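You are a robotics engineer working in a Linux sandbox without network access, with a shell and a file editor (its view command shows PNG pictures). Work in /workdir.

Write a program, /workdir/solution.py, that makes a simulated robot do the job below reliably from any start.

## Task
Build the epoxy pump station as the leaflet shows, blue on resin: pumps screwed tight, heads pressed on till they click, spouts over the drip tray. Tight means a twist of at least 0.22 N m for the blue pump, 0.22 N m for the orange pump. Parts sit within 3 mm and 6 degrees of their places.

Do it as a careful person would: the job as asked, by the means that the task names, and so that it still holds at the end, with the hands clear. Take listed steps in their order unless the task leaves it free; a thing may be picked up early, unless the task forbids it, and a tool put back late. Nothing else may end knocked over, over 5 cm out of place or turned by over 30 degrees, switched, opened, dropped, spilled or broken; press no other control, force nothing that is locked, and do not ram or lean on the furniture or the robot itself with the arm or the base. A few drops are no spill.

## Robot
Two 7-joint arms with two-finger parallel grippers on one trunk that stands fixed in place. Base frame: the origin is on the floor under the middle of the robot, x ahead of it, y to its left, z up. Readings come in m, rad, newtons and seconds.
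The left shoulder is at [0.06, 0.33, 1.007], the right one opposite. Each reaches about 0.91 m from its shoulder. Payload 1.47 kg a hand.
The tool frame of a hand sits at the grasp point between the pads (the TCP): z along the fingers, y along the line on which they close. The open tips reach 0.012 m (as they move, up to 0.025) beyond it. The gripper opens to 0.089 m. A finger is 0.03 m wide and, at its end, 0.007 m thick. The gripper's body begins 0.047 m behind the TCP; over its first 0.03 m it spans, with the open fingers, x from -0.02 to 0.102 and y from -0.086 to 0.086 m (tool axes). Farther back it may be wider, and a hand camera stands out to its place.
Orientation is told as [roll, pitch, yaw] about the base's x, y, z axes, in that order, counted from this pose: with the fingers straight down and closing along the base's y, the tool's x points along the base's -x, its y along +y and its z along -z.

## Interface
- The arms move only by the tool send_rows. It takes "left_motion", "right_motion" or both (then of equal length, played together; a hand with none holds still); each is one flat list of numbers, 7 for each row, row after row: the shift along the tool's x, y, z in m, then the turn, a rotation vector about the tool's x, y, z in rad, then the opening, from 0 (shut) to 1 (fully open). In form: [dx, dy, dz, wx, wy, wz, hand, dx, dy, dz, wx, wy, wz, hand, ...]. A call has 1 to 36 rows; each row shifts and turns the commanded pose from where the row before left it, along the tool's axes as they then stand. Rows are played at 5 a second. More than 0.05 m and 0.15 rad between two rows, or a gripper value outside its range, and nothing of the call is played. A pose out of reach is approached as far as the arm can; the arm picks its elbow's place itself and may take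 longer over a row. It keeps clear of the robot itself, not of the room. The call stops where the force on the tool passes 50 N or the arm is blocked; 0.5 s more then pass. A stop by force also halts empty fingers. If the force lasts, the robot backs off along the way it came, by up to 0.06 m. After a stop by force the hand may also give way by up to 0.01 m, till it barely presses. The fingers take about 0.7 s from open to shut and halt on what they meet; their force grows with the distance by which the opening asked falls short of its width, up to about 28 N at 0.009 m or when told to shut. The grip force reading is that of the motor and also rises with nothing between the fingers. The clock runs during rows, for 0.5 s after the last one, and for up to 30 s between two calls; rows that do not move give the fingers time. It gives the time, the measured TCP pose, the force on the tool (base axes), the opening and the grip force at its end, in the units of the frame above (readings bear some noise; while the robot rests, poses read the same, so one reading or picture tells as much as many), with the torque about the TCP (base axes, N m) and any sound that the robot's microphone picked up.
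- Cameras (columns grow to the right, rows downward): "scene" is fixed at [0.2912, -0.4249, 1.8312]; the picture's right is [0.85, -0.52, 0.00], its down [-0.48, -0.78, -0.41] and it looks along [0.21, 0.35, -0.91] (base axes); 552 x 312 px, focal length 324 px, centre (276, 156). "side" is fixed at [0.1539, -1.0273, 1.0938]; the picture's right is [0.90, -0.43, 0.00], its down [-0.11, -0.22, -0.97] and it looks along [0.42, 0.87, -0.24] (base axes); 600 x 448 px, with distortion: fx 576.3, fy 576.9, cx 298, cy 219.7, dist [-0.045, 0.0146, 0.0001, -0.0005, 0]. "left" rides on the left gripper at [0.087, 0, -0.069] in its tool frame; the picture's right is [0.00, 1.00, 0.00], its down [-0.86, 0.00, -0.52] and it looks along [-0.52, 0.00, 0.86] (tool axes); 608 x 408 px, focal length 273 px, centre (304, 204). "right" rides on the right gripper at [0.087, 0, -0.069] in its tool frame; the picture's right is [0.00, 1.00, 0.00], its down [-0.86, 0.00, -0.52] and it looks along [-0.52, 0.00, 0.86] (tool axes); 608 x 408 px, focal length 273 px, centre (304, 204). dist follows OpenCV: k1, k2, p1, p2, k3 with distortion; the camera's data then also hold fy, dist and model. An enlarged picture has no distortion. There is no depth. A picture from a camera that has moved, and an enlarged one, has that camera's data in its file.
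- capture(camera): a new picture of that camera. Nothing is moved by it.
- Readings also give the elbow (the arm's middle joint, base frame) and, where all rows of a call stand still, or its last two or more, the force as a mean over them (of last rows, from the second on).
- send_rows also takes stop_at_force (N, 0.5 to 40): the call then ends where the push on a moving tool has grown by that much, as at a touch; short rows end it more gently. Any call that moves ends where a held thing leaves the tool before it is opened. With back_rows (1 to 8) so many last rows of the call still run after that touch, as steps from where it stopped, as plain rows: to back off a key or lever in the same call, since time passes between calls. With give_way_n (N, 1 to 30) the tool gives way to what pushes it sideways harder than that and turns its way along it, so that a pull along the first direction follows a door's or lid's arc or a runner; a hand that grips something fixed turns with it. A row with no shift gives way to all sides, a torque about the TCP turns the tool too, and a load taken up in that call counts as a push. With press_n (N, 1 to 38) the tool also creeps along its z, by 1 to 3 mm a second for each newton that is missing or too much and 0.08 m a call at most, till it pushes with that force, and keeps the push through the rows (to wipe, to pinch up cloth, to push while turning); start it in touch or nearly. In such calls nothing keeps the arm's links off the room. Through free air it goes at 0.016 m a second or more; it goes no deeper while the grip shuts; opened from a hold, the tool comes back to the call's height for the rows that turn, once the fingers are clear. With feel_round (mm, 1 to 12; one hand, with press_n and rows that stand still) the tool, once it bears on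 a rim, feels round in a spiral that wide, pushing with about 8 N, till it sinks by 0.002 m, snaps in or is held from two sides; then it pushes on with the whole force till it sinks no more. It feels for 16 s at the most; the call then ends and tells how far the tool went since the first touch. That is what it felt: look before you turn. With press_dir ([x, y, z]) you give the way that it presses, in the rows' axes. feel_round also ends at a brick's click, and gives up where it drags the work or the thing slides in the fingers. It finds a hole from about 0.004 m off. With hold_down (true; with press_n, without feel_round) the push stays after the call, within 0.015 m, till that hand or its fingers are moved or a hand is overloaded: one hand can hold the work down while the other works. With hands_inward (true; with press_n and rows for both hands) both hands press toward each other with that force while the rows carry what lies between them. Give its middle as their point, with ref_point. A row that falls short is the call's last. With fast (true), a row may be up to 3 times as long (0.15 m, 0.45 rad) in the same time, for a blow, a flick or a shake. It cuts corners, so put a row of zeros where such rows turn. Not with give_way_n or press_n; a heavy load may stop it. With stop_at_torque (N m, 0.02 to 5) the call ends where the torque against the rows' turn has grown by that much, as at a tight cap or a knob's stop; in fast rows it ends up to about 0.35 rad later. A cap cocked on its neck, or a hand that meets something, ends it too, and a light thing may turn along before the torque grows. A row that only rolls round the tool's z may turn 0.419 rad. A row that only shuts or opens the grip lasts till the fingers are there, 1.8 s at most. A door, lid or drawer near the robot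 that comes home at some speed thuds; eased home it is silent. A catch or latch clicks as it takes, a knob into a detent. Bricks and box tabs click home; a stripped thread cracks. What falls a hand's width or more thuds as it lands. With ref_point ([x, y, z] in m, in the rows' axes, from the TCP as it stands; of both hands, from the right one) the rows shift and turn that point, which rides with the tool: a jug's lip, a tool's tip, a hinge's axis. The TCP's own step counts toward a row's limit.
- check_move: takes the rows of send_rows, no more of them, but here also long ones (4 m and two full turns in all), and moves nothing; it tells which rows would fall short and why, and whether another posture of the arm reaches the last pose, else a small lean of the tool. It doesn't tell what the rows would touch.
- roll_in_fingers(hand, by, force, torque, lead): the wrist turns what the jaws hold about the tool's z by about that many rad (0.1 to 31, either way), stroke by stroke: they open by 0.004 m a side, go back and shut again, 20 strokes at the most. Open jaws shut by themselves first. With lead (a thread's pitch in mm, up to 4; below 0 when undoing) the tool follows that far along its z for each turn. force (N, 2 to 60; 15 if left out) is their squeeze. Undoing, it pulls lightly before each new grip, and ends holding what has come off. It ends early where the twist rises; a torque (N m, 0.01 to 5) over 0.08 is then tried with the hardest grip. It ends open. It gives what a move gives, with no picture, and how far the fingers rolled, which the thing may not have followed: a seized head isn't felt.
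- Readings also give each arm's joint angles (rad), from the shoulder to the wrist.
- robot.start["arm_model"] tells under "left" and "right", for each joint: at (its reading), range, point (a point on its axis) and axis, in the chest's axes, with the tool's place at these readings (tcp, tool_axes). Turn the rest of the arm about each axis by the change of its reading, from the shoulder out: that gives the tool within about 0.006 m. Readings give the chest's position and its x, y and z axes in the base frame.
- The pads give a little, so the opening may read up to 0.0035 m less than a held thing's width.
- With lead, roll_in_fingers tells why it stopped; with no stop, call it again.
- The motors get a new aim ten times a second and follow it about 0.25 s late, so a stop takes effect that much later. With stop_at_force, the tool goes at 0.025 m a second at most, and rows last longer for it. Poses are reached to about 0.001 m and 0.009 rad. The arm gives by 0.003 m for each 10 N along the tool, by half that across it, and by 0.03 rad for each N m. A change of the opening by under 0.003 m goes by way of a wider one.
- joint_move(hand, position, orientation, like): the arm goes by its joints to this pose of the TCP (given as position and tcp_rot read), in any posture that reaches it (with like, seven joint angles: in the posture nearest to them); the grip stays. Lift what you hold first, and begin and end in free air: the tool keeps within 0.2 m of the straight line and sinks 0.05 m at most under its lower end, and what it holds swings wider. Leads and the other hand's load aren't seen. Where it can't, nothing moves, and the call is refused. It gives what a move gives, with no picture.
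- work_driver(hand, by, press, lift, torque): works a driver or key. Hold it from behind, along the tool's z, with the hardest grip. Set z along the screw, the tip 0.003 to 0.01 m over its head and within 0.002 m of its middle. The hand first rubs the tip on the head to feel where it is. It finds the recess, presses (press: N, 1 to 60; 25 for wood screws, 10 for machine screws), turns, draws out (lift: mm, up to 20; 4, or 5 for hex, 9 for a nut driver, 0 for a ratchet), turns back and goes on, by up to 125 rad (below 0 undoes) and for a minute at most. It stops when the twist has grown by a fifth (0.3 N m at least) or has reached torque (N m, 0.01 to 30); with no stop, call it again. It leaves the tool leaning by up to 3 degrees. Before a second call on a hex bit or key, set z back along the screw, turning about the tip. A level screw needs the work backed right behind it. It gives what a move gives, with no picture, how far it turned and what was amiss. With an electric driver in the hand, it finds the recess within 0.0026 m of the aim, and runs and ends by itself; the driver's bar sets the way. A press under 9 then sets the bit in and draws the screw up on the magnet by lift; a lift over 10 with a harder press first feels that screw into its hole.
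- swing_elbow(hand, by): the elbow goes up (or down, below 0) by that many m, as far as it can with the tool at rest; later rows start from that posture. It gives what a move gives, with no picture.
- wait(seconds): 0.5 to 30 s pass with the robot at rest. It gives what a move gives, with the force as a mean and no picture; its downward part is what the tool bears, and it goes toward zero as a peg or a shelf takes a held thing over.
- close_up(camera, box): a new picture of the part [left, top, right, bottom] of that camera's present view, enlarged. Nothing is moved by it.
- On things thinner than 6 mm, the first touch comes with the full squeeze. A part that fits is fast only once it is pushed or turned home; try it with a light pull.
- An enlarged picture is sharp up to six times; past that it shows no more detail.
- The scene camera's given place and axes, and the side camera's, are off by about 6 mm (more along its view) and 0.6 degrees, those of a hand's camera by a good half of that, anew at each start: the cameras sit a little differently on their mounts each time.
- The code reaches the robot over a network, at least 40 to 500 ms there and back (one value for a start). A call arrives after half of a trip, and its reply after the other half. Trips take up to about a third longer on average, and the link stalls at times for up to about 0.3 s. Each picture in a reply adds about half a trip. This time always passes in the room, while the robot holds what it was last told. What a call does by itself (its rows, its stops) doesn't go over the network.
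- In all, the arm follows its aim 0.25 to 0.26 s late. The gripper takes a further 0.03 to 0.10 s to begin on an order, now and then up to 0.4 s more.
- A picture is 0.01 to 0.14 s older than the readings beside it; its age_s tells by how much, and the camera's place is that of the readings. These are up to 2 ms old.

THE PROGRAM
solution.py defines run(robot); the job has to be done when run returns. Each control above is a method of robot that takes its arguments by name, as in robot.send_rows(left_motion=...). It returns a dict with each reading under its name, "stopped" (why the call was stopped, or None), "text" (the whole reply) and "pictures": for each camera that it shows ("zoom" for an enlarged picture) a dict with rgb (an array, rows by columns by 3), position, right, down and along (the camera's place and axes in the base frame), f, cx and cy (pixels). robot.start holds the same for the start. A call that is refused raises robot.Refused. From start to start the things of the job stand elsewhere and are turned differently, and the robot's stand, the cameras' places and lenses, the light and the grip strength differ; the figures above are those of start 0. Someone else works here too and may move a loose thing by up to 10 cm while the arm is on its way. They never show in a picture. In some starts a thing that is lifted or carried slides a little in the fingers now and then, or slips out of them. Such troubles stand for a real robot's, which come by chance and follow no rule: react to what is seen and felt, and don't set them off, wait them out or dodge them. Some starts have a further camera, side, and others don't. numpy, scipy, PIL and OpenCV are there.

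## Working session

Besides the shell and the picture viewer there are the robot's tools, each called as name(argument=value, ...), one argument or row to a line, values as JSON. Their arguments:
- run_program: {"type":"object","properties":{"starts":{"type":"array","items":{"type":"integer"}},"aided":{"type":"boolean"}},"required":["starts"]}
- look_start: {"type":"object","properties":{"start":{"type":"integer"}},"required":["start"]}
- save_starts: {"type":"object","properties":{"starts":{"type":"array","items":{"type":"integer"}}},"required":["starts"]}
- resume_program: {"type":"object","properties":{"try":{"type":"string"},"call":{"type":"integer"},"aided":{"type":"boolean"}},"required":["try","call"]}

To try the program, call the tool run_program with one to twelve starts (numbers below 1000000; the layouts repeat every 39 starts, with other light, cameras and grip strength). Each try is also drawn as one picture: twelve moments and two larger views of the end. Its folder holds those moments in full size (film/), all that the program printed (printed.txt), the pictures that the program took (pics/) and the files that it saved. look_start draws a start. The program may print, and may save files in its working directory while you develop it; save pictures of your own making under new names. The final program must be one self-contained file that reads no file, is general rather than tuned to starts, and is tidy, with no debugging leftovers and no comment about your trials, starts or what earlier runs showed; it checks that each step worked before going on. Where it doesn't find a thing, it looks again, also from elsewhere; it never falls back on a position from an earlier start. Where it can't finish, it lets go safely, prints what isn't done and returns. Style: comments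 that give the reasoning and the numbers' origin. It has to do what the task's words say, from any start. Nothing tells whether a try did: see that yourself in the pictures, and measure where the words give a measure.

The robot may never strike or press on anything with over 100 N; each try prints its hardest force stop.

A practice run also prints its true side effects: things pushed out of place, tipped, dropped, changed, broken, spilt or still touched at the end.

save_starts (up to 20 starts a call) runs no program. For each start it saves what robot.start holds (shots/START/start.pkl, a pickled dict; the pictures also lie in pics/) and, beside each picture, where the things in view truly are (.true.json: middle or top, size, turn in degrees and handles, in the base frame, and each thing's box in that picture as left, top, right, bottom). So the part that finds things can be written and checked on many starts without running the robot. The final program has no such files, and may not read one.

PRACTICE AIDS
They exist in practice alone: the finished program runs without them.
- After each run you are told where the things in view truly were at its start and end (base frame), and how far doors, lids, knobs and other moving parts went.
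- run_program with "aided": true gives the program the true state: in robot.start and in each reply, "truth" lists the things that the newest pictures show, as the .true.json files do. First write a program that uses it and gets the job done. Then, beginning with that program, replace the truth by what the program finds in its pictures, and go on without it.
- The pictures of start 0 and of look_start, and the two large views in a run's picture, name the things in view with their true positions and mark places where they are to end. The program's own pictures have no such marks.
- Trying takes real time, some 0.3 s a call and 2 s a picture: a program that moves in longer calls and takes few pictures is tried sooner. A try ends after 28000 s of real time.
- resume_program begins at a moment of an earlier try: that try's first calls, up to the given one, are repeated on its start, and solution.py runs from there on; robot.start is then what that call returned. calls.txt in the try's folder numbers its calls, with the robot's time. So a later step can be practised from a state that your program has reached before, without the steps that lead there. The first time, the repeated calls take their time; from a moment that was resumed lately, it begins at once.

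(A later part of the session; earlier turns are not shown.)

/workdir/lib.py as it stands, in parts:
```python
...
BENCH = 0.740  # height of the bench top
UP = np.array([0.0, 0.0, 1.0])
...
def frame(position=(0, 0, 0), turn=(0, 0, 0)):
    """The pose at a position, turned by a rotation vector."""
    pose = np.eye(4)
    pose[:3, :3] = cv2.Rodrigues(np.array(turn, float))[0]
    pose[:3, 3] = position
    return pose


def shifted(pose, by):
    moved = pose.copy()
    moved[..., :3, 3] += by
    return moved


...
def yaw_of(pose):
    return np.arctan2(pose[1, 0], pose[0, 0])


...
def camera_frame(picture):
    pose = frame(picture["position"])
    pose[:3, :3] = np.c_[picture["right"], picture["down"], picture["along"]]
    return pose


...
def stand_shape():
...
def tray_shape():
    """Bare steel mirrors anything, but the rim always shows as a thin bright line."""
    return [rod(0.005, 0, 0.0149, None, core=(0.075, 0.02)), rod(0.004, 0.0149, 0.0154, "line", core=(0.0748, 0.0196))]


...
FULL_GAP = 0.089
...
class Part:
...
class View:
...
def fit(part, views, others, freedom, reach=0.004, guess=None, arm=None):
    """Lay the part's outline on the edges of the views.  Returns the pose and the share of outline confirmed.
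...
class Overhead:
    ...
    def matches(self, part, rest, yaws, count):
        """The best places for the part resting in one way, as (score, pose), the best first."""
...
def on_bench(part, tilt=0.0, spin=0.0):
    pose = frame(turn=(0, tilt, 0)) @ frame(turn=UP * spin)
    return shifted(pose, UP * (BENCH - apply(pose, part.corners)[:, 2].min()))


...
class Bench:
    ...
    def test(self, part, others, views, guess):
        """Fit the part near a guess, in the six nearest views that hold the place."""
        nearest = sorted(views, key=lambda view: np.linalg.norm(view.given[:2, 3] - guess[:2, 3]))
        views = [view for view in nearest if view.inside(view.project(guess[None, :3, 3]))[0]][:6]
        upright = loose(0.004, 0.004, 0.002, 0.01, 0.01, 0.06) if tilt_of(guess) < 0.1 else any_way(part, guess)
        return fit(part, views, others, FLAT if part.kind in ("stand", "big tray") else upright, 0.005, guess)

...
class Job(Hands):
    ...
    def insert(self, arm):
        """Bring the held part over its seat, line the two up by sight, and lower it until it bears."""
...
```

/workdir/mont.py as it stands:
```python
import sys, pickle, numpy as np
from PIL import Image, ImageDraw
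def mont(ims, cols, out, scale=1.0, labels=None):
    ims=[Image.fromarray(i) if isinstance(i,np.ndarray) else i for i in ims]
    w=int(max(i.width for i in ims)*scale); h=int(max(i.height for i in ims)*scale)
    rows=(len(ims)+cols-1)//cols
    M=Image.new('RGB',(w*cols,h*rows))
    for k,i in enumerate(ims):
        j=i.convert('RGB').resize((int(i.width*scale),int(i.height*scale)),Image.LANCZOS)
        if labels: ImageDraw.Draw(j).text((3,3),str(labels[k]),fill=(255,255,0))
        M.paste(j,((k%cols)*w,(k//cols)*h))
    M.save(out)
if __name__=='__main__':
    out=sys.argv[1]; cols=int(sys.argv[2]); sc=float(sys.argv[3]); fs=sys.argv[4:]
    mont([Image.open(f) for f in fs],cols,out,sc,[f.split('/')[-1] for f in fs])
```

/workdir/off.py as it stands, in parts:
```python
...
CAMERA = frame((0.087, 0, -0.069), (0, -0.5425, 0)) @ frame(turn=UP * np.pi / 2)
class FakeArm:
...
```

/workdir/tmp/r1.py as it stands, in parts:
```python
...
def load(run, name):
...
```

```bash
cd /workdir && cat src/g_cell.py
```

```text
# ---------------------------------------------------------------------------
# The bench: what is where
# ---------------------------------------------------------------------------

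# How far a part may be from where it was last seen, or from where it should be.
FLAT = loose(0.006, 0.006, 0, 0, 0, 0.08)
STANDING = loose(0.006, 0.006, 0.001, 0.004, 0.004, 0.08)
MOUNTED = loose(0.002, 0.002, 0.0005, 0.004, 0.004, 0.01)
JUST_PUT = loose(0.002, 0.002, 0.002, 0.01, 0.01, 0.03)
# The share of its outline that has to show before a part is believed.
CONVINCING = {"stand": 0.45, "tray": 0.35, "bottle": 0.35, "tube": 0.35, "pump": 0.45, "head": 0.45, "big tray": 0.42}
# Degrees: the span of turns that look different from above, and the step by which they are tried.
YAW_STEPS = {"stand": (360, 6), "tray": (180, 2.5), "bottle": (90, 6), "tube": (1, 1), "pump": (1, 1),
             "head": (360, 5), "big tray": (180, 2)}
# A part may also come to lean on something.  The fit makes up for 0.15 rad or so between these tilts.
PROPPED = {"tray": (0.12, 0.24), "bottle": (0.2, 1.05, 1.3, 1.85, 2.1), "tube": (0.4, 0.7, 1.0, 1.25, 1.7),
           "pump": (0.3, 0.6, 1.25, 2.15, 2.5), "head": both_ways(0.3, 1.25, 1.9, 2.8)}
SURVEY_HEIGHT = 1.16  # of the camera; the fingers then pass over the leaflet's top, at 1.005
# Heights of each part's foot over the stand's plate, when home.
SEAT_HEIGHTS = {"tray": 0, "bottle": 0, "tube": 0.0123, "pump": 0.1095, "head": 0.1595}
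THREAD = 0.0095  # a pump first bears this far above its seat: a good three turns of 3 mm


def any_way(part, pose):
    """The freedom of a part that has moved.  The stand stays flat, and a tray's roll doesn't show in its rim."""
    if part.kind == "stand":
        return FLAT
    return loose(0.005, 0.005, 0.005, 0.004 if part.kind == "tray" else 0.08, 0.08, 0.08, axes=pose)


def by_merit(found):
    return [pose for _, pose in sorted(found, key=lambda entry: -entry[0])]


class Bench:
    def __init__(self, robot):
        self.robot = robot
        self.arms = [Arm(robot, "left"), Arm(robot, "right")]
        self.busy = None  # the arm that is out over the bench
        self.stand = Part("stand", "", stand_shape())
        self.tray = Part("tray", "", tray_shape())
        self.bottles = {colour: Part("bottle", colour, bottle_shape(colour)) for colour in POCKETS}
        self.tubes = {colour: Part("tube", colour, tube_shape()) for colour in POCKETS}  # alike but for their bottle
        self.pumps = {colour: Part("pump", colour, pump_shape(colour)) for colour in POCKETS}
        self.heads = {colour: Part("head", colour, head_shape(colour)) for colour in POCKETS}
        # The plainest to see come first, so that the others aren't sought in their places.
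        self.parts = [self.stand, self.tray, *self.bottles.values(), *self.tubes.values(),
                      *self.heads.values(), *self.pumps.values()]
        self.mounted = []  # the parts that are done, and ride on the stand
        self.lost = []  # the parts that are not where they were last seen
        self.sockets = []  # in which the tubes were found standing
        self.fixed = Terrain()  # all that is no part of the job
        self.floor = np.zeros(MAP_SHAPE, np.uint8)  # where a part may be set down
        self.shifts = itertools.cycle((0, 0.06, -0.06))
        self.calibrated = False

    def others(self, *without):
        return [part for part in self.parts if part.pose is not None and part not in (*without, *self.lost)]

    def terrain(self, *without):
        return Terrain(self.fixed, self.others(*without))

    def beneath(self, part):
        below = {"tube": self.bottles, "pump": self.tubes, "head": self.pumps}.get(part.kind)
        return below[part.colour] if below else self.stand

    def seat(self, part):
        """Where the part belongs: on the axis of what is beneath it, turned as the stand is."""
        pose = self.stand.pose @ frame((*POCKETS.get(part.colour, TRAY_SEAT), PLATE_TOP + SEAT_HEIGHTS[part.kind]))
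        below = self.beneath(part)
        if below in self.mounted:
            pose[:2, 3] = apply(below.pose, [UP * below.corners[:, 2].max()])[0, :2]
        return pose

    def place(self, part, pose):
        for rider in self.mounted if part is self.stand else ():
            rider.pose = pose @ np.linalg.inv(part.pose) @ rider.pose
        part.pose = pose

    # ----- moving -----

    def park(self, arm):
        """Up above all things, then by the joints, which also undoes any odd posture."""
        pose = arm.rest_pose()
        # An arm that has not moved yet only rises, since its last joint may be near either end stop.
        if arm.pose[2, 3] < 1.06 and arm is self.busy:
            self.travel(arm, pose, np.inf)
        if arm.pose[2, 3] < 1.06:
            arm.move(shifted(arm.pose, UP * (1.07 - arm.pose[2, 3])))
        try:
            arm.reply = self.robot.joint_move(hand=arm.side, position=pose[:3, 3].tolist(),
                                              orientation=[0.0, 0.0, float(wrap(tool_angles(pose)[0] - np.pi))],
                                              like=[-0.7, -0.4, 0, 2.0, 0, 1.5, 0])
        except self.robot.Refused:
            self.travel(arm, pose, 0.05)

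    def use(self, arm):
        """Only one arm is over the bench at a time; with None, neither is."""
        if self.busy not in (None, arm):
            self.park(self.busy)
        self.busy = arm

    def travel(self, arm, goal, within=0.012):
        """Parts are carried slowly and low, so that one that slips has not far to fall."""
        points = hand_skin(round(arm.gap, 3))
        if arm.held:
            points = np.vstack([points, apply(arm.hold, skin(arm.held.pieces, 0.006))])
        margin, step = (0.016, 0.02) if arm.held else (0.03, 0.04)
        # A lost part may be anywhere around its last place; the finished station is 0.2 m high.
        unknown = [Part("", "", [rod(0.22, 0, 0.2, None)], frame((*part.pose[:2, 3], BENCH))) for part in self.lost]
        terrain = Terrain(self.terrain(arm.held), unknown)
        stopped = arm.play(route(arm, goal, points, terrain, margin, step), still=1)
        if stopped:
            raise Trouble(f"the {arm.side} arm was stopped on its way: {stopped}")
        if arm.misses(goal, within, 12 * within):
            raise Trouble(f"the {arm.side} arm fell short")

    # ----- looking -----

    def use_for_looking(self, arm):
        self.use(arm)
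        if arm.opening < FULL_GAP:
            arm.set_fingers(FULL_GAP)

    def arm_for(self, point):
        return self.busy if point[1] * self.busy.sign > -0.1 else self.arms[int(point[1] < 0)]

    def station(self, arm, x, y):
        """Three views, not in one line, so that edges of any direction tell their height."""
        self.use_for_looking(arm)
        lean = 0.42 if x < 0.55 else 0.6  # the camera looks 0.55 rad off the tool's axis, so this points it about down
        views = []
        for dx, dy in ((-0.03, 0.06), (0.03, 0), (-0.03, -0.06)):
            self.travel(arm, arm.camera_pose([x + dx, y + dy * arm.sign, SURVEY_HEIGHT], 0, lean), 0.06)
            views.append(arm.look())
        return views

    def survey(self):
        """Six stations that cover the bench, each time from a little elsewhere."""
        shift = next(self.shifts)
        left, right = self.arms
        places = ((left, 0.46, 0.4), (left, 0.65, 0.36), (left, 0.46, 0),
                  (right, 0.46, -0.4), (right, 0.65, -0.36), (right, 0.63, 0))
        return [self.station(arm, x + shift / 3, y + shift) for arm, x, y in places]

    def viewpoint(self, arm, target, heading, pixel, height):
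        """A pose, about at that heading from the arm's own bearing, that shows the target near that pixel."""
        ray = np.r_[(np.array(pixel) - (arm.lens["cx"], arm.lens["cy"])) / arm.lens["f"], 1]
        poses, costs = [], []
        choices = itertools.product((0, *both_ways(0.3, 0.6)), np.arange(0, 0.8, 0.15), (0, 0.05, 0.1, 0.16, 0.24))
        for turn, lean, back in choices:
            pose = arm.camera_pose((0, 0, height), arm.bearing(target) + heading + turn, lean) @ arm.camera
            way = pose[:3, :3] @ ray
            pose[:2, 3] = target[:2] + way[:2] * (pose[2, 3] - target[2]) / min(way[2], -0.4)
            poses.append(shifted(pose, back * unit((arm.shoulder - target) * [1, 1, 0])) @ np.linalg.inv(arm.camera))
            costs.append(abs(turn) + abs(lean - 0.35) + 6 * back)
        poses = np.array(poses)
        u, v = arm.pixels(poses, target[None])[:, 0].T
        usable = (abs(u - 304) < 250) & (abs(v - 140) < 100)  # well inside the picture, and above the fingers in it
        usable &= (arm.slack(poses) > 0.005) & (poses[:, 1, 3] * arm.sign > -0.3)
        usable[usable] = self.terrain().headroom(poses[usable], hand_skin(FULL_GAP), [0.03])[0] > 0.02
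        return poses[np.argmin(np.where(usable, costs, np.inf))] if usable.any() else None

    def close_views(self, arm, points, height=1.1):
        """Enlarged pictures of the points, with the hand turned both ways and from both sides."""
        self.use_for_looking(arm)
        views = []
        for heading, pixel in ((-1.7, (304, 170)), (0, (130, 130)), (0, (480, 130)), (1.7, (304, 170))):
            pose = self.viewpoint(arm, (points.min(0) + points.max(0)) / 2, heading, pixel, height)
            if pose is not None:
                self.travel(arm, pose, 0.06)
                views.append(arm.look(points))
        return views

    def calibrate(self, views):
        """Find how each camera sits on its mount: only the right seat makes all views of the stand agree."""
        yaws = np.radians(np.arange(0, *YAW_STEPS["stand"]))
        (_, self.stand.pose), = Overhead(views).matches(self.stand, frame(UP * BENCH), yaws, 1)
        for arm in self.arms[::-1]:
            own = [view for view in views if view.arm is arm] + self.close_views(arm, self.stand.placed)
            for reach in (0.014, 0.006, 0.003):
                self.stand.pose, shown = fit(self.stand, own, [], FLAT, reach, arm=arm)
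            if shown < CONVINCING["stand"]:
                self.stand.pose, arm.mount = None, np.zeros(6)
                raise Trouble("the stand does not show clearly")
        self.calibrated = True

    def confirm(self, part, views, freedom, reach=0.006):
        """Measure a part where it is expected."""
        pose, shown = measure(part, views, self.others(part), freedom, reach)
        if len(views) > 1:  # it may have been moved since the older ones
            shown = min(shown, fit(part, views[-1:], self.others(part), freedom, 0.002, pose)[1] + 0.1)
        if shown < CONVINCING[part.kind]:
            raise Missing(part, "is not where it was")
        self.place(part, pose)

    # ----- finding -----

    def candidates(self, part, others, overhead, rest, count):
        """Places where the part may be, resting like that, as (merit, pose)."""
        span, step = (360, 5) if tilt_of(rest) > 0.1 else YAW_STEPS[part.kind]
        taken = Terrain(parts=others).heights
        found = []
        for score, pose in overhead.matches(part, rest, np.radians(np.arange(0, span, step)), count):
            # Things may lie on the stand's plate or in the drip tray, but not inside each other.
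            if score > (0.2 if part.kind == "stand" else 0.28) and taken[map_cells(pose[:3, 3])] < pose[2, 3] + 0.025:
                pose, shown = self.test(part, others, overhead.views, pose)
                found += [(score + shown, pose)] * (shown > 0.8 * CONVINCING[part.kind])
        return found

    def test(self, part, others, views, guess):
        """Fit the part near a guess, in the six nearest views that hold the place."""
        nearest = sorted(views, key=lambda view: np.linalg.norm(view.given[:2, 3] - guess[:2, 3]))
        views = [view for view in nearest if view.inside(view.project(guess[None, :3, 3]))[0]][:6]
        upright = loose(0.004, 0.004, 0.002, 0.01, 0.01, 0.06) if tilt_of(guess) < 0.1 else any_way(part, guess)
        return fit(part, views, others, FLAT if part.kind in ("stand", "big tray") else upright, 0.005, guess)

    def label_colour(self, pose, views):
        """Which colour the bands show on a bottle in this pose."""
        band = [(0.026, y, 0.084) for y in np.arange(-0.018, 0.02, 0.003)]
        bands = np.vstack([apply(side, band) for side in quarter_turns(pose)])
        warmth = 0
        for view in views:
            pixels = view.project(bands)
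            facing = np.sum((bands - apply(pose, [UP * 0.084])) * unit(view.given[:3, 3] - bands), -1) > 0.012
            columns, rows = pixels[facing & view.inside(pixels)].round().astype(int).T
            warmth += np.clip(view.warmth[rows, columns], -0.2, 0.2).sum()
        return "orange" if warmth > 0 else "blue"

    def with_riders(self):
        """The stand and all that is on it, as one thing."""
        back = np.linalg.inv(self.stand.pose)
        return replace(self.stand, pieces=[Piece(apply(back @ part.pose, piece.corners), piece.colour)
                                           for part in (self.stand, *self.mounted) for piece in part.pieces])

    def find(self, part, overhead):
        """Find the part in these views: where it was, standing elsewhere, fallen or leaning.  True if it is found."""
        sought, others = part, self.others(part)
        if part is self.stand:
            sought, others = self.with_riders(), self.others(part, *self.mounted)

        def lying(rest, rise, count):
            return self.candidates(sought, others, overhead, shifted(rest, UP * rise), count)

        def ranked(found):
            return [pose for pose in by_merit(found)
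                    if part.kind != "bottle" or self.label_colour(pose, overhead.views) == part.colour]

        if part.pose is not None and part not in self.lost:
            pose, shown = self.test(sought, others, overhead.views, part.pose)
            if shown > CONVINCING[part.kind] + 0.1:
                self.place(part, pose)
                return True
            self.lost.append(part)
        found = lying(on_bench(part), 0 if part is self.stand else 0.002, 5)  # between the bench and a big tray's floor
        if part not in self.lost and ranked(found):
            part.pose = ranked(found)[0]
            return True
        if part is not self.stand:
            found += lying(on_bench(part), 0.01, 3)  # on the stand's plate
            for rest, rise in itertools.product(rests(part, 1) + rests(part, 2), (0.002, 0.01)):
                found += lying(rest, rise, 3)
            for height in (0, THREAD):  # it may have dropped onto its seat
                pose, shown = self.test(part, others, overhead.views, shifted(self.seat(part), UP * height))
                found += [(0.5 + shown, pose)] * (shown > CONVINCING[part.kind])
        if self.examine(part, sought, others, ranked(found)):
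            return True
        found = []
        for tilt in PROPPED.get(part.kind, ()):
            found += lying(on_bench(part, tilt), 0.003, 3)
        return self.examine(part, sought, others, ranked(found))

    def examine(self, part, sought, others, poses):
        """From afar, the ways in which a part may lie look much alike; close views tell them apart."""
        for _ in range(3):
            if not poses:
                break
            middles = np.array([replace(sought, pose=pose).middle for pose in poses])
            near = np.linalg.norm(middles - middles[0], axis=1) < 0.06
            rivals, poses = list(itertools.compress(poses, near)), list(itertools.compress(poses, ~near))
            points = np.vstack([apply(pose, sought.corners) for pose in rivals])
            views = self.close_views(self.arm_for(middles[0]), points, max(1.06, points[:, 2].max() + 0.2))
            pose, shown = best_fit(fit(sought, views, others, any_way(part, pose), 0.006, pose) for pose in rivals)
            if shown > CONVINCING[part.kind]:
                self.place(part, pose)
                self.lost = [other for other in self.lost if other is not part]
                return True
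        return False

    def map_clutter(self, stations, overhead):
        """Everything that is not a part of the job goes into the fixed terrain."""
        known, big_tray = [], Part("big tray", "", big_tray_shape())
        for pose in by_merit(self.candidates(big_tray, [], overhead, frame(UP * BENCH), 8)):
            apart = min(np.linalg.norm(pose[:2, 3] - thing.pose[:2, 3]) for thing in (self.stand, *known))
            if len(known) < 2 and apart > 0.17:  # any nearer, the two would overlap
                known.append(replace(big_tray, pose=pose))
        # Between things that stand on the bench there is surely bench.
        footprints = np.vstack([thing.placed for thing in known + self.others()])
        cv2.fillConvexPoly(self.floor, cv2.convexHull(np.c_[map_cells(footprints)[::-1]].astype(np.int32)), 1)
        for tube in self.others():
            if tube.kind == "tube" and not tube.fallen and tube.pose[2, 3] < BENCH + 0.008:
                self.sockets.append(Part("socket", "", [rod(0.01, 0, 0.042, None)], frame((*tube.pose[:2, 3], BENCH))))
        points = relief_points(stations)
        leaflet = leaflet_pose(points)
        if leaflet is not None:
            known.append(Part("leaflet", "", leaflet_shape(), leaflet))
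        self.fixed = Terrain(parts=known + self.sockets)
        explained = Terrain(self.fixed, self.others()).around(0.014)[map_cells(points)] > BENCH
        # The few points above all clutter (0.12 m high) and off the leaflet are false matches.
        points = points[~explained & (points[:, 2] > BENCH + 0.012) & (points[:, 2] < BENCH + 0.15)]
        clutter = np.full(MAP_SHAPE, BENCH, np.float32)
        np.maximum.at(clutter, map_cells(points), points[:, 2] + 0.002)
        # Only edges were measured; closing the gaps between them fills in plain tops.
        clutter = cv2.morphologyEx(cv2.dilate(clutter, disc(0.002)), cv2.MORPH_CLOSE, disc(0.012))
        self.fixed.heights = np.maximum(self.fixed.heights, clutter)

    def take_stock(self):
        """Look over the whole bench, and find every part that is not yet mounted."""
        for arm in self.arms:
            self.park(arm)
        stations = self.survey()
        views = list(itertools.chain(*stations))
        if not self.calibrated:
            self.calibrate(views)
        overhead = Overhead(views)
        for part in self.parts:
            if part not in self.mounted:
                self.find(part, overhead)
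        self.map_clutter(stations, overhead)

    def search(self, part):
        """Look for a lost part around its last place."""
        last = part.pose[:2, 3]
        views = self.station(self.arm_for(last), *np.clip(last + (0.03, 0), (0.47, -0.5), (0.65, 0.5)))
        if not self.find(part, Overhead(views, np.clip([last - 0.25, last + 0.25], *WORK_AREA))):
            raise Trouble(f"the {part} was not found near its last place")
```

```bash
cd /workdir && cat off2.py; cat ev.sh; cat src/x_debug.py; ls data | head -80 | tr '\n' ' '; nproc
```

```text
"views of logged runs"
import re, json, glob, pickle, numpy as np, cv2
from off import *
from PIL import Image
def rview(run, call, arm, gap):
    calls=[int(l.split()[0]) for l in open(run+'/calls.txt') if 'close_up' in l or 'capture' in l]
    files=sorted((f for f in glob.glob(f'{run}/pics/*.png') if '/000_' not in f),key=lambda f:int(f.split('/')[-1].split('_')[0]))
    assert len(calls)==len(files),(len(calls),len(files))
    f=files[calls.index(call)]
    c=json.load(open(f[:-4]+'.json')); c['rgb']=np.array(Image.open(f).convert('RGB'))
    given=frame(c['position']); given[:3,:3]=np.c_[c['right'],c['down'],c['along']]
    arm.pose=given@np.linalg.inv(CAMERA); arm.gap=gap
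    v=View(c,arm); v.raw=c['rgb']; return v
def arms_of(run):
    st=pickle.load(open(run+'/stock.pkl','rb')); arms={}
    for s,m,w in zip(('left','right'),st['mounts'],st['whites']):
        a=FakeArm(s); a.mount=m; a.white=w; arms[s]=a
    return arms
def standing(run):
    "first two confirms of each part, with the true pose"
    lay=int(run.split('start')[1])%39
    T=true_parts(pickle.load(open(f'data/{lay}.pkl','rb'))['truth']); arms=arms_of(run)
    out=[]; left=0; seen=set()
    for l in open(run+'/printed.txt'):
        m=re.search(r'PLAN (.*?) fallen 0 cost \S+ (left|right) w \S+ tool \[(.*?)\]',l)
        if m: name,side,tool=m[1],m[2],np.array(m[3].split(),float)/1000; left=2*(name not in seen); seen.add(name); continue
        m=re.search(r' c(\d+)\]\s+confirm (.*?) f\d+ shown ([\d.]+)',l)
        if m and left and m[2]==name and float(m[3])>0.5:
            left-=1; kind=name.split()[-1]
            p=min((p for p in T if p.kind==kind),key=lambda p:np.linalg.norm(p.pose[:2,3]-tool[:2]))
            out.append((p,rview(run,int(m[1]),arms[side],HANDLING[kind].grips[0].opening),[o for o in T if o is not p],left))
    return out
def holds(run):
    "chains of in-hand views: (part at its first guess, [(view, log text)])"
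    lay=int(run.split('start')[1])%39
    T=true_parts(pickle.load(open(f'data/{lay}.pkl','rb'))['truth']); arms=arms_of(run); out=[]; seen=set(); cur=None
    for l in open(run+'/printed.txt'):
        m=re.search(r'PLAN (.*?) fallen 0 cost \S+ (left|right) w \S+ tool \[(.*?)\]',l)
        if m:
            name,side,tool=m[1],m[2],np.array(m[3].split(),float)/1000; kind=name.split()[-1]; cur=None
            p=min((p for p in T if p.kind==kind),key=lambda p:np.linalg.norm(p.pose[:2,3]-tool[:2]))
            if name not in seen: cur=(replace(p,pose=shifted(p.pose,UP*HANDLING[kind].lift)),[]); out.append(cur)
            seen.add(name)
        m=re.search(r' c(\d+)\]\s+hold (.*?) f(\d+) shown ([\d.]+) moved \[(.*?)\] gap (\S+) .*tilt (\S+)',l)
        if m and cur: cur[1].append((rview(run,int(m[1]),arms[side],float(m[6])),f'f{m[3]} old {m[4]} tilt {m[7]}'))
    return [c for c in out if c[1]]
#!/bin/sh
# ev.sh run start [n] [width]: the events of a run, from the last injection on
f=runs/$1_start$2/printed.txt
grep -E 'INJECT|again|Not done|built|CRASH|failed|While|MOVED|examine|PLAN|Error|REFUSED' $f | sed -E 's/array\(//g; s/ +/ /g; s/angles.*slack/slack/; s/\), ([0-9]+)\), \(.*\)\] shown/ \1 shown/; s/ cpu.*//' > tmp/ev.txt
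n=$(grep -n INJECT tmp/ev.txt | tail -n 1 | cut -d: -f1); tail -n +${n:-1} tmp/ev.txt | head -n ${3:-30} | cut -c1-${4:-170}


# ======================= development only =======================
import pickle, time, traceback, os
np.set_printoptions(precision=1, suppress=True, linewidth=200)
_real_run = run
_S = dict(truth={}, n=0, t=0.0, calls=0, job=None)
def _log(*a):
    print(f"[{_S['t']:6.1f} c{_S['calls']}]", *a)
class _Spy:
    def __init__(s, robot):
        s._r = robot; s.start = robot.start; s.Refused = robot.Refused; s._keep(robot.start)
    def _keep(s, r):
        if r.get('truth'):
            _S['last'] = r['truth']
            for t in r['truth']:
                if 'centre' in t and t['name'] != 'dip tube':
                    old = _S['truth'].get(t['name']); job = _S['job']
                    if old and job and np.linalg.norm(np.array(old['centre']) - t['centre']) > 0.004 and t['name'].endswith(('pump', 'head', 'bottle', 'drip tray', 'stand')) and not (job.carry and _name(job.carry.part) == t['name'] and _S.get('grasped') is job.carry):
                        _log('!!! MOVED', t['name'], old['centre'], '->', t['centre'], 'tilt', t.get('tilt'), 'last seen at', old['t'])
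                    t['t'] = _S['t']; _S['truth'][t['name']] = t
        if 'time' in r: _S['t'] = r['time']
    def __getattr__(s, name):
        f = getattr(s._r, name)
        def g(**k):
            try: r = f(**k)
            except s.Refused as e:
                _log('REFUSED', name, e); raise
            _S['calls'] += 1; s._keep(r)
            heard = [l for l in r.get('text', '').splitlines() if 'heard' in l]
            if r.get('stopped') or heard: _log('   ', name, {a: b for a, b in k.items() if 'motion' not in a and a != 'press_dir'}, 'stopped:', str(r.get('stopped'))[:90], heard)
            return r
        return g
def _name(part):
    return {'stand': 'pump stand', 'tray': 'steel drip tray', 'tube': 'dip tube', 'pump': f'{part.colour} pump', 'head': f'{part.colour} pump head',
            'bottle': ('resin' if part.colour == 'blue' else 'hardener') + ' dispenser bottle'}.get(part.kind)
def _true(part):
    name = _name(part)
    if part.pose is None: return None
    if part.kind == 'tube':
        c = [t for t in _S.get('last', []) if t['name'] == name]
        return min(c, key=lambda t: np.linalg.norm(t['centre'] - part.middle)) if c else None
    return _S['truth'].get(name)
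def _err(part):
    t = _true(part)
    if t is None: return f'at {part.pose[:3, 3] * 1000} tilt {np.degrees(tilt_of(part.pose)):.1f}' if part.pose is not None else 'NONE'
    c = part.corners; mid = apply(part.pose, [(c.min(0) + c.max(0)) / 2])[0]
    sym = {'tray': 180, 'bottle': 90, 'head': 360, 'stand': 360}.get(part.kind)
    dy = (np.degrees(yaw_of(part.pose)) - t['yaw'] + sym / 2) % sym - sym / 2 if sym else 0
    return f"err {(mid - t['centre']) * 1000} yaw {dy:.1f} tilt {np.degrees(tilt_of(part.pose)):.1f}/{t.get('tilt')}"
def _draw(view, part, pose, others, tag):
    im = np.ascontiguousarray(view.rgb).copy()
    pts = view.outline(part, pose, others)[0]
    for u in view.project(apply(pose, pts)) if len(pts) else ():
        cv2.circle(im, tuple(np.round(u * 16).astype(int)), 10, (0, 255, 0), -1, cv2.LINE_AA, 4)
    _S['n'] += 1
    cv2.imwrite(f"f{_S['n']:03d}_{tag}_{part.colour}{part.kind}.jpg", im[..., ::-1])
    return _S['n']
_fit = fit
def fit(part, views, others, freedom, reach=0.004, guess=None, arm=None):
    pose, shown = _fit(part, views, others, freedom, reach, guess, arm)
    _S['fit'] = views, pose, shown
    return pose, shown
_measure = measure
def measure(part, views, *a, **k):
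    pose, shown = _measure(part, views, *a, **k)
    _S['fit'] = views, pose, shown
    return pose, shown
def _wrap(cls, name, before=None, after=None):
    f = getattr(cls, name)
    def g(self, *a, **k):
        state = before(self, *a, **k) if before else None
        try: r = f(self, *a, **k)
        except Exception as e:
            if after: after(self, e, state, *a, **k)
            raise
        if after: after(self, r, state, *a, **k)
        return r
    setattr(cls, name, g)
def _confirmed(self, r, state, part, views, *a, **k):
    v, pose, shown = _S['fit']
    n = _draw(views[-1], part, pose, self.others(part), 'confirm')
    _log(f'  confirm {part} f{n} shown {shown:.2f} moved {(pose[:3, 3] - state[:3, 3]) * 1000}', _err(part), r if isinstance(r, Exception) else '')
_wrap(Bench, 'confirm', lambda s, part, *a, **k: part.pose, _confirmed)
def _held(self, r, state, arm, *a, **k):
    if isinstance(r, Exception) or not arm.held: return _log('  hold', r)
    part = arm.held; v = _S['fit'][0]; shown = _fit(part, v, self.others(part), loose(1e-5, 0, 0, 0, 0, 0), 0.001)[1]
    n = _draw(v[-1], part, part.pose, self.others(part), 'hold')
    _log(f'  hold {part} f{n} shown {shown:.2f} moved {(part.pose[:3, 3] - state[:3, 3]) * 1000} gap {arm.gap:.4f}', _err(part))
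_wrap(Hands, 'check_hold', lambda s, arm, *a, **k: arm.held.pose, _held)
def _planned(self, r, t0, part, goals, *a):
    if isinstance(r, Exception): return _log('PLAN', part, r)
    tool = r.start @ r.grasp
    _log('PLAN', r.part, 'fallen', r.part.fallen, 'cost %.1f' % r.cost, r.arm.side, 'w', r.grip.width, 'tool', tool[:3, 3] * 1000, 'angles', np.degrees(wrap(tool_angles(tool))), 'slack %.3f' % r.arm.slack(tool), 'goal', r.goal[:3, 3] * 1000, '%.0f' % np.degrees(tilt_of(r.goal)), 'cpu %.1f' % (time.process_time() - t0))
_wrap(Hands, 'plan', lambda *a: time.process_time(), _planned)
def _dump(self, name):
    pickle.dump(dict(poses=[p.pose for p in self.parts], fixed=self.fixed.heights.astype(np.float32), floor=self.floor, mounts=[a.mount for a in self.arms], whites=[a.white for a in self.arms],
                     mounted=[self.parts.index(p) for p in self.mounted]), open(name, 'wb'))
def _stock(self, r, state):
    _log('STOCK', r, [a.mount * 1000 for a in self.arms])
    for p in self.parts: _log('   ', p, _err(p))
    _dump(self, 'stock.pkl')
_wrap(Bench, 'take_stock', None, _stock)
_wrap(Bench, 'search', lambda s, part, *a, **k: _log('SEARCH', part), lambda s, r, st, part, *a, **k: _log('  found', part, r, _err(part)))
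def _travelled(self, r, state, arm, goal, *a, **k):
    e = np.linalg.inv(goal) @ arm.pose
    if isinstance(r, Exception) or np.linalg.norm(e[:3, 3]) > 0.006 or arm.reading('elbow')[2] < 1.05:
        _log('  travel', arm.side, r, 'err', e[:3, 3] * 1000, turn_of(e) * 1000, 'elbow', arm.reading('elbow') * 1000, 'q', arm.reading('joint angles'), 'slack %.3f' % arm.slack(goal))
_wrap(Bench, 'travel', None, _travelled)
_wrap(Job, 'press', None, lambda s, r, st, part: _log('  pressed', part, r))
_wrap(Job, 'aim', lambda s, part: _S['calls'], lambda s, r, st, part: _S['calls'] > st and _log('  aimed', part, r))
def _settled(self, r, state, goal, *a, **k):
    e = np.linalg.inv(goal) @ self.pose
    if np.linalg.norm(e[:3, 3]) > 0.0015 or np.linalg.norm(turn_of(e)) > 0.015:
        _log('  settle', _S['calls'] - state, 'err', e[:3, 3] * 1000, turn_of(e) * 1000)
_wrap(Arm, 'settle', lambda *a, **k: _S['calls'], _settled)
_wrap(Job, 'insert', None, lambda s, r, st, arm, *a, **k: _log('  insert', r, 'force', arm.reading('wrist_force')))

_wrap(Job, 'stroke_plan', None, lambda s, r, st, *a: _log('  stroke', r if isinstance(r, Exception) else (r[0].arm.side, round(r[0].cost, 1), np.degrees(tool_angles(r[0].start @ r[0].grasp)), r[1])))
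_wrap(Job, 'tighten', lambda *a: _S['calls'], lambda s, r, st, arm, axis, room: _log('  tighten', r, 'steps', _S['calls'] - st, 'room %.2f' % room, arm.reading('wrist_torque') * 100, arm.reading('wrist_force')))
_wrap(Job, 'seated', None, lambda s, r, st, part, *a: s.off_seat(part)[0] < 0.02 and _log('  seated', part, r, np.array(s.off_seat(part)) * 1000))
_wrap(Bench, 'examine', None, lambda s, r, st, part, sought, others, poses: _log('  examine', part, r, len(poses), [(p[:3, 3] * 1000, round(np.degrees(tilt_of(p)))) for p in poses[:4]], 'shown %.2f' % _S['fit'][2], _err(part)))
_wrap(Job, 'mount', lambda s, part: _log('MOUNT', part), lambda s, r, st, part: (_log('  mounted', part, r, _err(part)), _dump(s, f'state{len(s.mounted)}.pkl')))
_wrap(Hands, 'shut', lambda s, *a: _S.update(grasped=s.carry))
_wrap(Job, 'build', lambda s: _S.update(job=s))
def run(robot):
    t0 = time.time()
    try: _real_run(_Spy(robot))
    except Exception: _log('CRASH', traceback.format_exc())
    _log('END real %.0f cpu %.0f' % (time.time() - t0, time.process_time()))
    print(' ' * 2600)
0.pkl 1.pkl 10.pkl 11.pkl 12.pkl 13.pkl 14.pkl 15.pkl 16.pkl 17.pkl 18.pkl 2.pkl 3.pkl 4.pkl 5.pkl 6.pkl 7.pkl 8.pkl 9.pkl c0.pkl c1.pkl c10.pkl c11.pkl c12.pkl c13.pkl c14.pkl c15.pkl c16.pkl c17.pkl c18.pkl c2.pkl c3.pkl c4.pkl c5.pkl c6.pkl c7.pkl c8.pkl c9.pkl mounts.pkl pts0.pkl pts11.pkl pts2.pkl pts6.pkl 2
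```

```bash
cd /workdir && cat off.py; cat src/y_fast.py; ls runs | sed 's/_start/ /' | awk '{a[$1]=a[$1]" "$2} END{for(k in a) print k":"a[k]}' | sort; sed -n 1,135p src/i_job.py
```

```text
"offline helpers"
import pickle, numpy as np, cv2, time
from lib import *
import lib
from mont import mont
np.set_printoptions(precision=2,suppress=True,linewidth=200)
CAMERA = frame((0.087, 0, -0.069), (0, -0.5425, 0)) @ frame(turn=UP * np.pi / 2)
class FakeArm:
    def __init__(s,side): s.side=side; s.mount=np.zeros(6); s.white=None
def mkview(c,arm):
    arm.pose=c['tool']; arm.gap=c['gap']
    if arm.white is None: arm.white=bench_colour(c['rgb'])
    v=View(c,arm); v.tag=c['tag']; v.raw=c['rgb']; return v
def true_parts(T):
    out=[]
    for t in T:
        n=t['name']; yaw=np.radians(t.get('yaw',0)); c=np.array(t['centre'])
        col='blue' if ('blue' in n or 'resin' in n) else 'orange'
        if n=='pump stand': p=Part('stand','',stand_shape())
        elif n=='steel drip tray': p=Part('tray','',tray_shape())
        elif n.endswith('dispenser bottle'): p=Part('bottle',col,bottle_shape(col))
        elif n=='dip tube': p=Part('tube','',tube_shape())
        elif n.endswith('pump'): p=Part('pump',col,pump_shape(col))
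        elif n.endswith('pump head'): p=Part('head',col,head_shape(col)); c=c-0.0255*np.array([np.sin(yaw),-np.cos(yaw),0])
        else: continue
        p.pose=frame([c[0],c[1],t['foot_top_z'][0]],UP*yaw); p.t=t; out.append(p)
    return out
def load(i):
    d=pickle.load(open(f'/workdir/data/{i}.pkl','rb'))
    arms={s:FakeArm(s) for s in('left','right')}
    V=[mkview(c,arms[c['side']]) for c in d['pics']]
    return V,true_parts(d['truth']),arms,d
def draw(v,parts,scale=1,others=None,hand=False):
    im=cv2.resize(np.ascontiguousarray(v.raw),None,fx=scale,fy=scale,interpolation=cv2.INTER_CUBIC)
    for p in parts:
        pts,n,col=v.outline(p,p.pose,[o for o in (others or parts) if o is not p])
        if not len(pts): continue
        for u in v.project(apply(p.pose,pts)):
            cv2.circle(im,tuple(np.round(((u+.5)*scale-.5)*16).astype(int)),12,(0,255,0),-1,cv2.LINE_AA,4)
    if hand:
        for pc in v.hand[1]:
            u=v.project(apply(v.hand[0],pc.corners)); h=cv2.convexHull(((u+.5)*scale).astype(np.float32)).clip(-5000,5000).astype(np.int32)
            cv2.polylines(im,[h],True,(255,0,255),1)
    return im
def free(*s): 
    s=np.array(s,float); return np.diag(s)[:,s>0]
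FLAT=free(.005,.005,0,0,0,.1)


_full_stock = Bench.take_stock
def _fast_stock(self):
    import glob
    if self.calibrated: return _full_stock(self)
    for arm in self.arms: self.park(arm)
    T = [t for t in self.robot.start['truth'] if t['name'] == 'pump stand'][0]
    c = min((pickle.load(open(f, 'rb')) for f in glob.glob('/workdir/data/c*.pkl')), key=lambda c: np.linalg.norm(c['poses'][0][:2, 3] - T['centre'][:2]))
    for p, q in zip(self.parts, c['poses']): p.pose = q
    self.fixed.heights = c['fixed']
    m = Terrain(parts=self.parts).around(0.014) > BENCH
    self.fixed.heights[m & (self.fixed.heights > BENCH + 0.0135) & (np.abs(self.fixed.heights - BENCH - 0.042) > 1e-4)] = BENCH
    fp = np.vstack([np.c_[map_cells(apply(p.pose, p.corners))] for p in self.parts] + [np.argwhere(np.abs(self.fixed.heights - BENCH - 0.004) < 1e-4)])
    cv2.fillConvexPoly(self.floor, cv2.convexHull(fp[:, ::-1].astype(np.int32)), 1)
    for arm in self.arms:
        self.use(arm); views = []
        for y in (0.1, -0.1):
            self.travel(arm, arm.camera_pose([0.5, self.stand.pose[1, 3] / 2 + y * arm.sign, SURVEY_HEIGHT], 0, 0.42)); views.append(arm.look())
        views += self.close_views(arm, self.stand.placed)
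        for reach in (0.014, 0.006, 0.003): self.stand.pose, shown = fit(self.stand, views, [], FLAT, reach, arm=arm)
    self.calibrated = True
    _stock(self, None, None)
Bench.take_stock = _fast_stock
024: 39 44 48 49 51 52 53 54 55 56 57 58
027: 117 118 119 120 121 122 123 124 125 129
028: 127 128 130 131 132 133 134 161 162 168
029: 20 21 22 23 24 25 26 27 28 29
030: 30 31 32 33 34 35 36 37 38


# ---------------------------------------------------------------------------
# The job, in the leaflet's order
# ---------------------------------------------------------------------------

TIGHT = 0.35  # N m: five times the reading's noise of 0.025 above the 0.22 asked for
CATCH = 0.005  # a head slides down its stem to this far above its seat, where it takes 10 N to click it on
PRESS, GIVE = 20, 0.012  # twice that force, and more than the arm and the pads give way under it
ANGLE = np.pi / 32  # a stroke on a pump's collar is planned in such steps


def about(pose, axis, angle):
    """The pose swung clockwise, seen from above, round an upright line."""
    return frame(axis, -UP * angle) @ shifted(pose, -axis)


class Job(Hands):
    def off_seat(self, part):
        """How far the part is from its seat: sideways and upward in m, and turned in rad."""
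        seat = self.seat(part)
        turn = tilt_of(part.pose)
        if HANDLING[part.kind].symmetry < 24:
            turn = min(np.linalg.norm(turn_of(np.linalg.inv(pose) @ part.pose)) for pose in likenesses(part, seat))
        return np.linalg.norm(part.pose[:2, 3] - seat[:2, 3]), part.pose[2, 3] - seat[2, 3], turn

    def seated(self, part, above=0.0):
        """Within the 3 mm and 6 degrees asked for, less what the measuring may be off."""
        aside, up, turn = self.off_seat(part)
        return aside < 0.0027 and -0.003 < up < above + 0.0025 and turn < 0.08

    def insert(self, arm):
        """Bring the held part over its seat, line the two up by sight, and lower it until it bears."""
        part, below, snaps = arm.held, self.beneath(arm.held), arm.snaps
        bears = THREAD if part.kind == "pump" else self.carry.grip.drop
        entry = HANDLING[part.kind].entry + THREAD * (part.kind == "pump")
        turn = np.linalg.inv(self.seat(part)) @ self.arrival(arm, self.seat(part))

        def tool(height):
            return shifted(self.seat(part) @ turn @ np.linalg.inv(arm.hold), UP * height)

        def left():
            return arm.pose[2, 3] - tool(bears)[2, 3]

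        self.travel(arm, tool(entry + 0.03))
        for _ in range(3):
            for height in (entry + 0.012, entry + 0.004):
                top = below.placed[below.placed[:, 2] > below.placed[:, 2].max() - 0.045]
                view = arm.look(np.vstack([top, part.placed]))
                if not self.check_hold(arm, view):
                    raise Trouble(f"the {part} does not show where it was held")
                self.confirm(below, [view], FLAT if below is self.stand else MOUNTED)
                arm.settle(tool(height))
            for feel in (False, True, True):
                if feel:  # the play is under 1 mm in places, which is less than the arm's scatter
                    arm.push_down([], 10, still=2, feel_round=4)
                if left() > 0:
                    arm.feel_down(tool(bears - 0.003), 8, 0.012)
                if part.kind == "head" and left() < CATCH + 0.004 and arm.snaps == snaps:
                    arm.feel_down(tool(-GIVE), PRESS, 0.03)
                # The tray's seat is too shallow to be felt; where it lies is seen afterwards.
                if left() < 0.003 or arm.snaps > snaps or part.kind == "tray":
                    return
            arm.move(tool(entry + 0.02), 0.01)
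        raise Trouble(f"the {part} does not go in")

    def put(self, part):
        """Carry the part to its seat and see where it ends up."""
        arm = self.fetch(part, self.seat(part))
        self.insert(arm)
        self.let_go(arm, part)
        part.pose = shifted(self.seat(part), UP * THREAD * (part.kind == "pump"))
        self.review(part)

    def review(self, part):
        self.confirm(part, [self.busy.look(part.placed)], JUST_PUT)

    def head_plan(self, head):
        plan, = self.plans(head, [self.seat(head)], self.terrain(head))
        if not np.isfinite(plan.cost):
            raise Trouble(f"no hand gets at the {head}")
        return plan

    def aim(self, head):
        """A head swivels freely on its stem, so the spout can be brought over the tray afterwards."""
        if abs(wrap(yaw_of(head.pose) - yaw_of(self.seat(head)))) > 0.04:
            plan = self.head_plan(head)
            if not self.reach(plan):
                raise Missing(head, "has moved")
            arm, seat = plan.arm, self.seat(head)
            off = wrap(yaw_of(head.pose) - yaw_of(seat))
            arm.set_fingers(0)
            angles = np.linspace(0, off, int(abs(off) / 0.06) + 2)[1:]
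            arm.play([about(arm.pose, seat[:3, 3], angle) for angle in angles], still=1)
            self.let_go(arm, head)
            head.pose = about(head.pose, seat[:3, 3], off)

    def press(self, head):
        """Press on the middle of the head with the shut fingertips.  That takes it past its catch and sets it level."""
        plan = self.head_plan(head)
        arm, tool = plan.arm, plan.start @ plan.grasp
        tips = apply(tool, np.vstack([finger.corners for finger in hand_shape(0)[:2]]))
        lowest = tips[tips[:, 2] < tips[:, 2].min() + 0.001].mean(0)
        touch = shifted(tool, self.seat(head)[:3, 3] + UP * HEAD_TOP - lowest)
        self.use(arm)
        self.travel(arm, shifted(touch, UP * 0.02))
        arm.set_fingers(0)
        arm.feel_down(shifted(touch, -UP * GIVE), PRESS, 0.02)
        arm.move(shifted(touch, UP * 0.015), 0.01)
        arm.set_fingers(plan.grip.opening)
        head.pose = frame(self.seat(head)[:3, 3], UP * yaw_of(head.pose))

    def stroke_plan(self, pump):
        """The grasp from which the longest and easiest clockwise stroke is open, and that stroke's angle."""
        grip = HANDLING["pump"].grips[0]
        poses, costs = grasps(grip, tuple(pump.pieces))
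        starts = np.array([frame(self.seat(pump)[:3, 3], -UP * ANGLE * k) for k in range(64)])
        choices = []
        for arm in self.arms:
            ratings = self.takings(arm, starts[None] @ poses[:, None], grip, self.terrain(pump))
            ahead = np.array([np.roll(ratings, -k, 1) for k in range(33)])  # half a turn at most
            free = np.cumprod(np.isfinite(ahead), 0)
            steps = free.sum(0) - 1
            # Each new grip costs as much as 40 steps in a fair posture.
            per_step = (np.where(free, ahead, 0).sum(0) + 40) / np.maximum(steps, 1e-6)
            totals = costs[:, None] + per_step + (arm is not self.busy) / 2
            k, first = np.unravel_index(np.argmin(totals), totals.shape)
            start = frame(pump.pose[:3, 3], -UP * ANGLE * first)
            choices.append((Plan(totals[k, first], pump, arm, grip, poses[k], start), ANGLE * steps[k, first]))
        plan, stroke = min(choices, key=lambda choice: choice[0].cost)
        if stroke < 0.3:
            raise Trouble(f"no hand has room to turn the {pump}")
        return plan, stroke

    def screw(self, pump):
```

```bash
cd /workdir && cat > tmp/rep.py <<'E'
"rebuild the first stock-taking of a run from its pictures"
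import sys; sys.path.insert(0,'/workdir')
from off2 import *
import os
def stock_views(run):
    arms={s:FakeArm(s) for s in('left','right')}
    files=sorted((f for f in glob.glob(f'{run}/pics/*.png') if '/000_' not in f),key=lambda f:int(f.split('/')[-1].split('_')[0]))
    def mk(f,arm,gap=FULL_GAP):
        c=json.load(open(f[:-4]+'.json')); c['rgb']=np.array(Image.open(f).convert('RGB'))
        arm.pose=camera_frame(c)@np.linalg.inv(CAMERA); arm.gap=gap
        v=View(c,arm); v.raw=c['rgb']; v.tag=f.split('/')[-1]; return v
    V=[mk(f,arms['left' if i<9 else 'right']) for i,f in enumerate(files[:18])]
    return V,arms,files,mk
def calib(run):
    V,arms,files,mk=stock_views(run)
    cache=f'/workdir/tmp/cal_{run.split("/")[-1]}.pkl'
    stand=Part('stand','',stand_shape())
    if os.path.exists(cache):
        stand.pose,arms['left'].mount,arms['right'].mount=pickle.load(open(cache,'rb')); return V,arms,stand,files,mk
    (_,stand.pose),=Overhead(V).matches(stand,frame(UP*BENCH),np.radians(np.arange(0,360,6)),1)
    calls=[l.split() for l in open(run+'/calls.txt')]
    pic=[i for i,c in enumerate(calls) if c[3] in('capture','close_up')]
    jm=[i for i,c in enumerate(calls) if c[3]=='joint_move' and i>pic[17]][0]
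    nr=sum(pic[17]<i<jm for i in pic)
    t=[float(calls[i][1]) for i in pic[18+nr:18+nr+5]]
    nl=1+next((k for k in range(4) if t[k+1]-t[k]>14),3)
    for s,fs in(('right',files[18:18+nr]),('left',files[18+nr:18+nr+nl])):
        own=[v for v in V if v.arm is arms[s]]+[mk(f,arms[s]) for f in fs]
        for reach in(0.014,0.006,0.003): stand.pose,shown=fit(stand,own,[],lib.FLAT,reach,arm=arms[s])
    pickle.dump((stand.pose,arms['left'].mount,arms['right'].mount),open(cache,'wb'))
    return V,arms,stand,files,mk
if __name__=='__main__':
    run=sys.argv[1]
    V,arms,stand,files,mk=calib(run)
    print(stand.pose[:3,3]*1000,np.degrees(yaw_of(stand.pose)),[a.mount*1000 for a in arms.values()])
    ov=Overhead(V); tray=Part('tray','',tray_shape())
    for score,pose in ov.matches(tray,shifted(on_bench(tray),UP*0.002),np.radians(np.arange(0,180,2.5)),5):
        p,shown=Bench.test(None,tray,[stand],V,pose)
        print('%.2f %.2f'%(score,shown),p[:3,3]*1000,'%.1f'%np.degrees(yaw_of(p)))
E
python tmp/rep.py runs/030_start31
```

```text
[696.32 -56.71 740.  ] 111.45258057979592 [array([-1.01,  2.94,  0.63,  1.58, -1.98, -2.22]), array([-1.91, -0.25, -2.87,  0.93,  0.83,  3.85])]
0.63 0.51 [572.96 266.7  738.32] 81.5
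0.55 0.31 [542.64 285.38 740.65] 81.6
0.52 0.65 [530.21 255.01 743.43] 81.4
0.49 0.67 [733.03 -41.77 736.04] 111.4
0.49 0.58 [722.82 -16.02 736.3 ] 111.5
```

```bash
cd /workdir && ls shots | tr '\n' ' '; cat > tmp/marg.py <<'E'
import sys; sys.path.insert(0,'/workdir/tmp')
from rep import *
from multiprocessing import Pool
cv2.setNumThreads(1)
def one(run):
    V,arms,stand,files,mk=calib(run)
    ov=Overhead(V); tray=Part('tray','',tray_shape()); out=[]
    for score,pose in ov.matches(tray,shifted(on_bench(tray),UP*0.002),np.radians(np.arange(0,180,2.5)),5):
        p,shown=Bench.test(None,tray,[stand],V,pose); out.append((score,shown,p,pose))
    pickle.dump(out,open(f'/workdir/tmp/cand_{run.split("/")[-1]}.pkl','wb'))
    out.sort(key=lambda e:-e[0]-e[1])
    return run[-12:]+' '+' | '.join('%.2f+%.2f z%.0f'%(a,b,p[2,3]*1000) for a,b,p,_ in out[:3])
if __name__=='__main__':
    runs=sorted(r for r in glob.glob('/workdir/runs/0[23]*') if len(glob.glob(r+'/pics/*.png'))>40)
    with Pool(2) as P:
        for l in P.imap(one,runs): print(l,flush=True)
E
OMP_NUM_THREADS=1 OPENBLAS_NUM_THREADS=1 python tmp/marg.py
```

```text
0 1 10 11 12 13 14 15 16 17 18 19 2 3 4 5 6 7 8 9 /024_start39 0.67+0.92 z745 | 0.57+0.71 z739 | 0.53+0.66 z740
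/024_start44 0.63+0.54 z741 | 0.48+0.67 z739 | 0.56+0.43 z743
/024_start48 0.76+0.72 z740 | 0.43+0.48 z744 | 0.47+0.42 z745
/024_start49 0.72+0.56 z744 | 0.44+0.46 z738 | 0.45+0.39 z740
/024_start51 0.50+0.71 z738 | 0.62+0.55 z741 | 0.58+0.58 z743
/024_start52 0.62+0.63 z743 | 0.49+0.44 z744 | 0.46+0.45 z739
/024_start53 0.68+0.92 z743 | 0.52+0.48 z740 | 0.43+0.57 z743
/024_start54 0.64+0.94 z742 | 0.49+0.57 z738 | 0.51+0.52 z738
/024_start55 0.80+0.89 z745 | 0.49+0.63 z735 | 0.50+0.57 z747
/024_start56 0.70+0.82 z744 | 0.47+0.40 z743 | 0.41+0.45 z740
/024_start57 0.54+0.59 z740 | 0.59+0.44 z741 | 0.40+0.43 z742
/024_start58 0.59+0.50 z744 | 0.44+0.65 z737 | 0.45+0.57 z737
027_start117 0.67+0.94 z744 | 0.49+0.68 z737 | 0.47+0.57 z738
027_start118 0.65+0.68 z741 | 0.47+0.63 z736 | 0.45+0.56 z737
027_start119 0.72+0.95 z745 | 0.64+0.65 z741 | 0.48+0.41 z743
027_start120 0.73+0.89 z744 | 0.49+0.63 z737 | 0.46+0.62 z736
027_start121 0.77+0.94 z745 | 0.48+0.69 z736 | 0.47+0.63 z737
027_start122 0.69+0.85 z744 | 0.56+0.63 z738 | 0.54+0.64 z739
027_start123 0.77+0.94 z744 | 0.50+0.69 z736 | 0.47+0.61 z737
027_start124 0.70+0.93 z744 | 0.44+0.67 z737 | 0.47+0.41 z742
027_start125 0.77+0.87 z744 | 0.43+0.69 z737 | 0.46+0.45 z737
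027_start129 0.65+0.92 z744 | 0.48+0.69 z736 | 0.47+0.61 z737
028_start127 0.79+0.89 z744 | 0.44+0.72 z736 | 0.44+0.67 z736
028_start128 0.77+0.90 z744 | 0.47+0.67 z737 | 0.46+0.62 z737
028_start130 0.79+0.94 z744 | 0.48+0.47 z740 | 0.50+0.41 z740
028_start131 0.66+0.84 z744 | 0.61+0.63 z741 | 0.54+0.61 z736
028_start132 0.64+0.92 z745 | 0.49+0.69 z738 | 0.46+0.64 z736
028_start133 0.79+0.84 z744 | 0.45+0.63 z736 | 0.45+0.62 z736
Still running in the background as job /tmp/bash_jobs.1000/8584dbcdc6cb (pid 9234).
```

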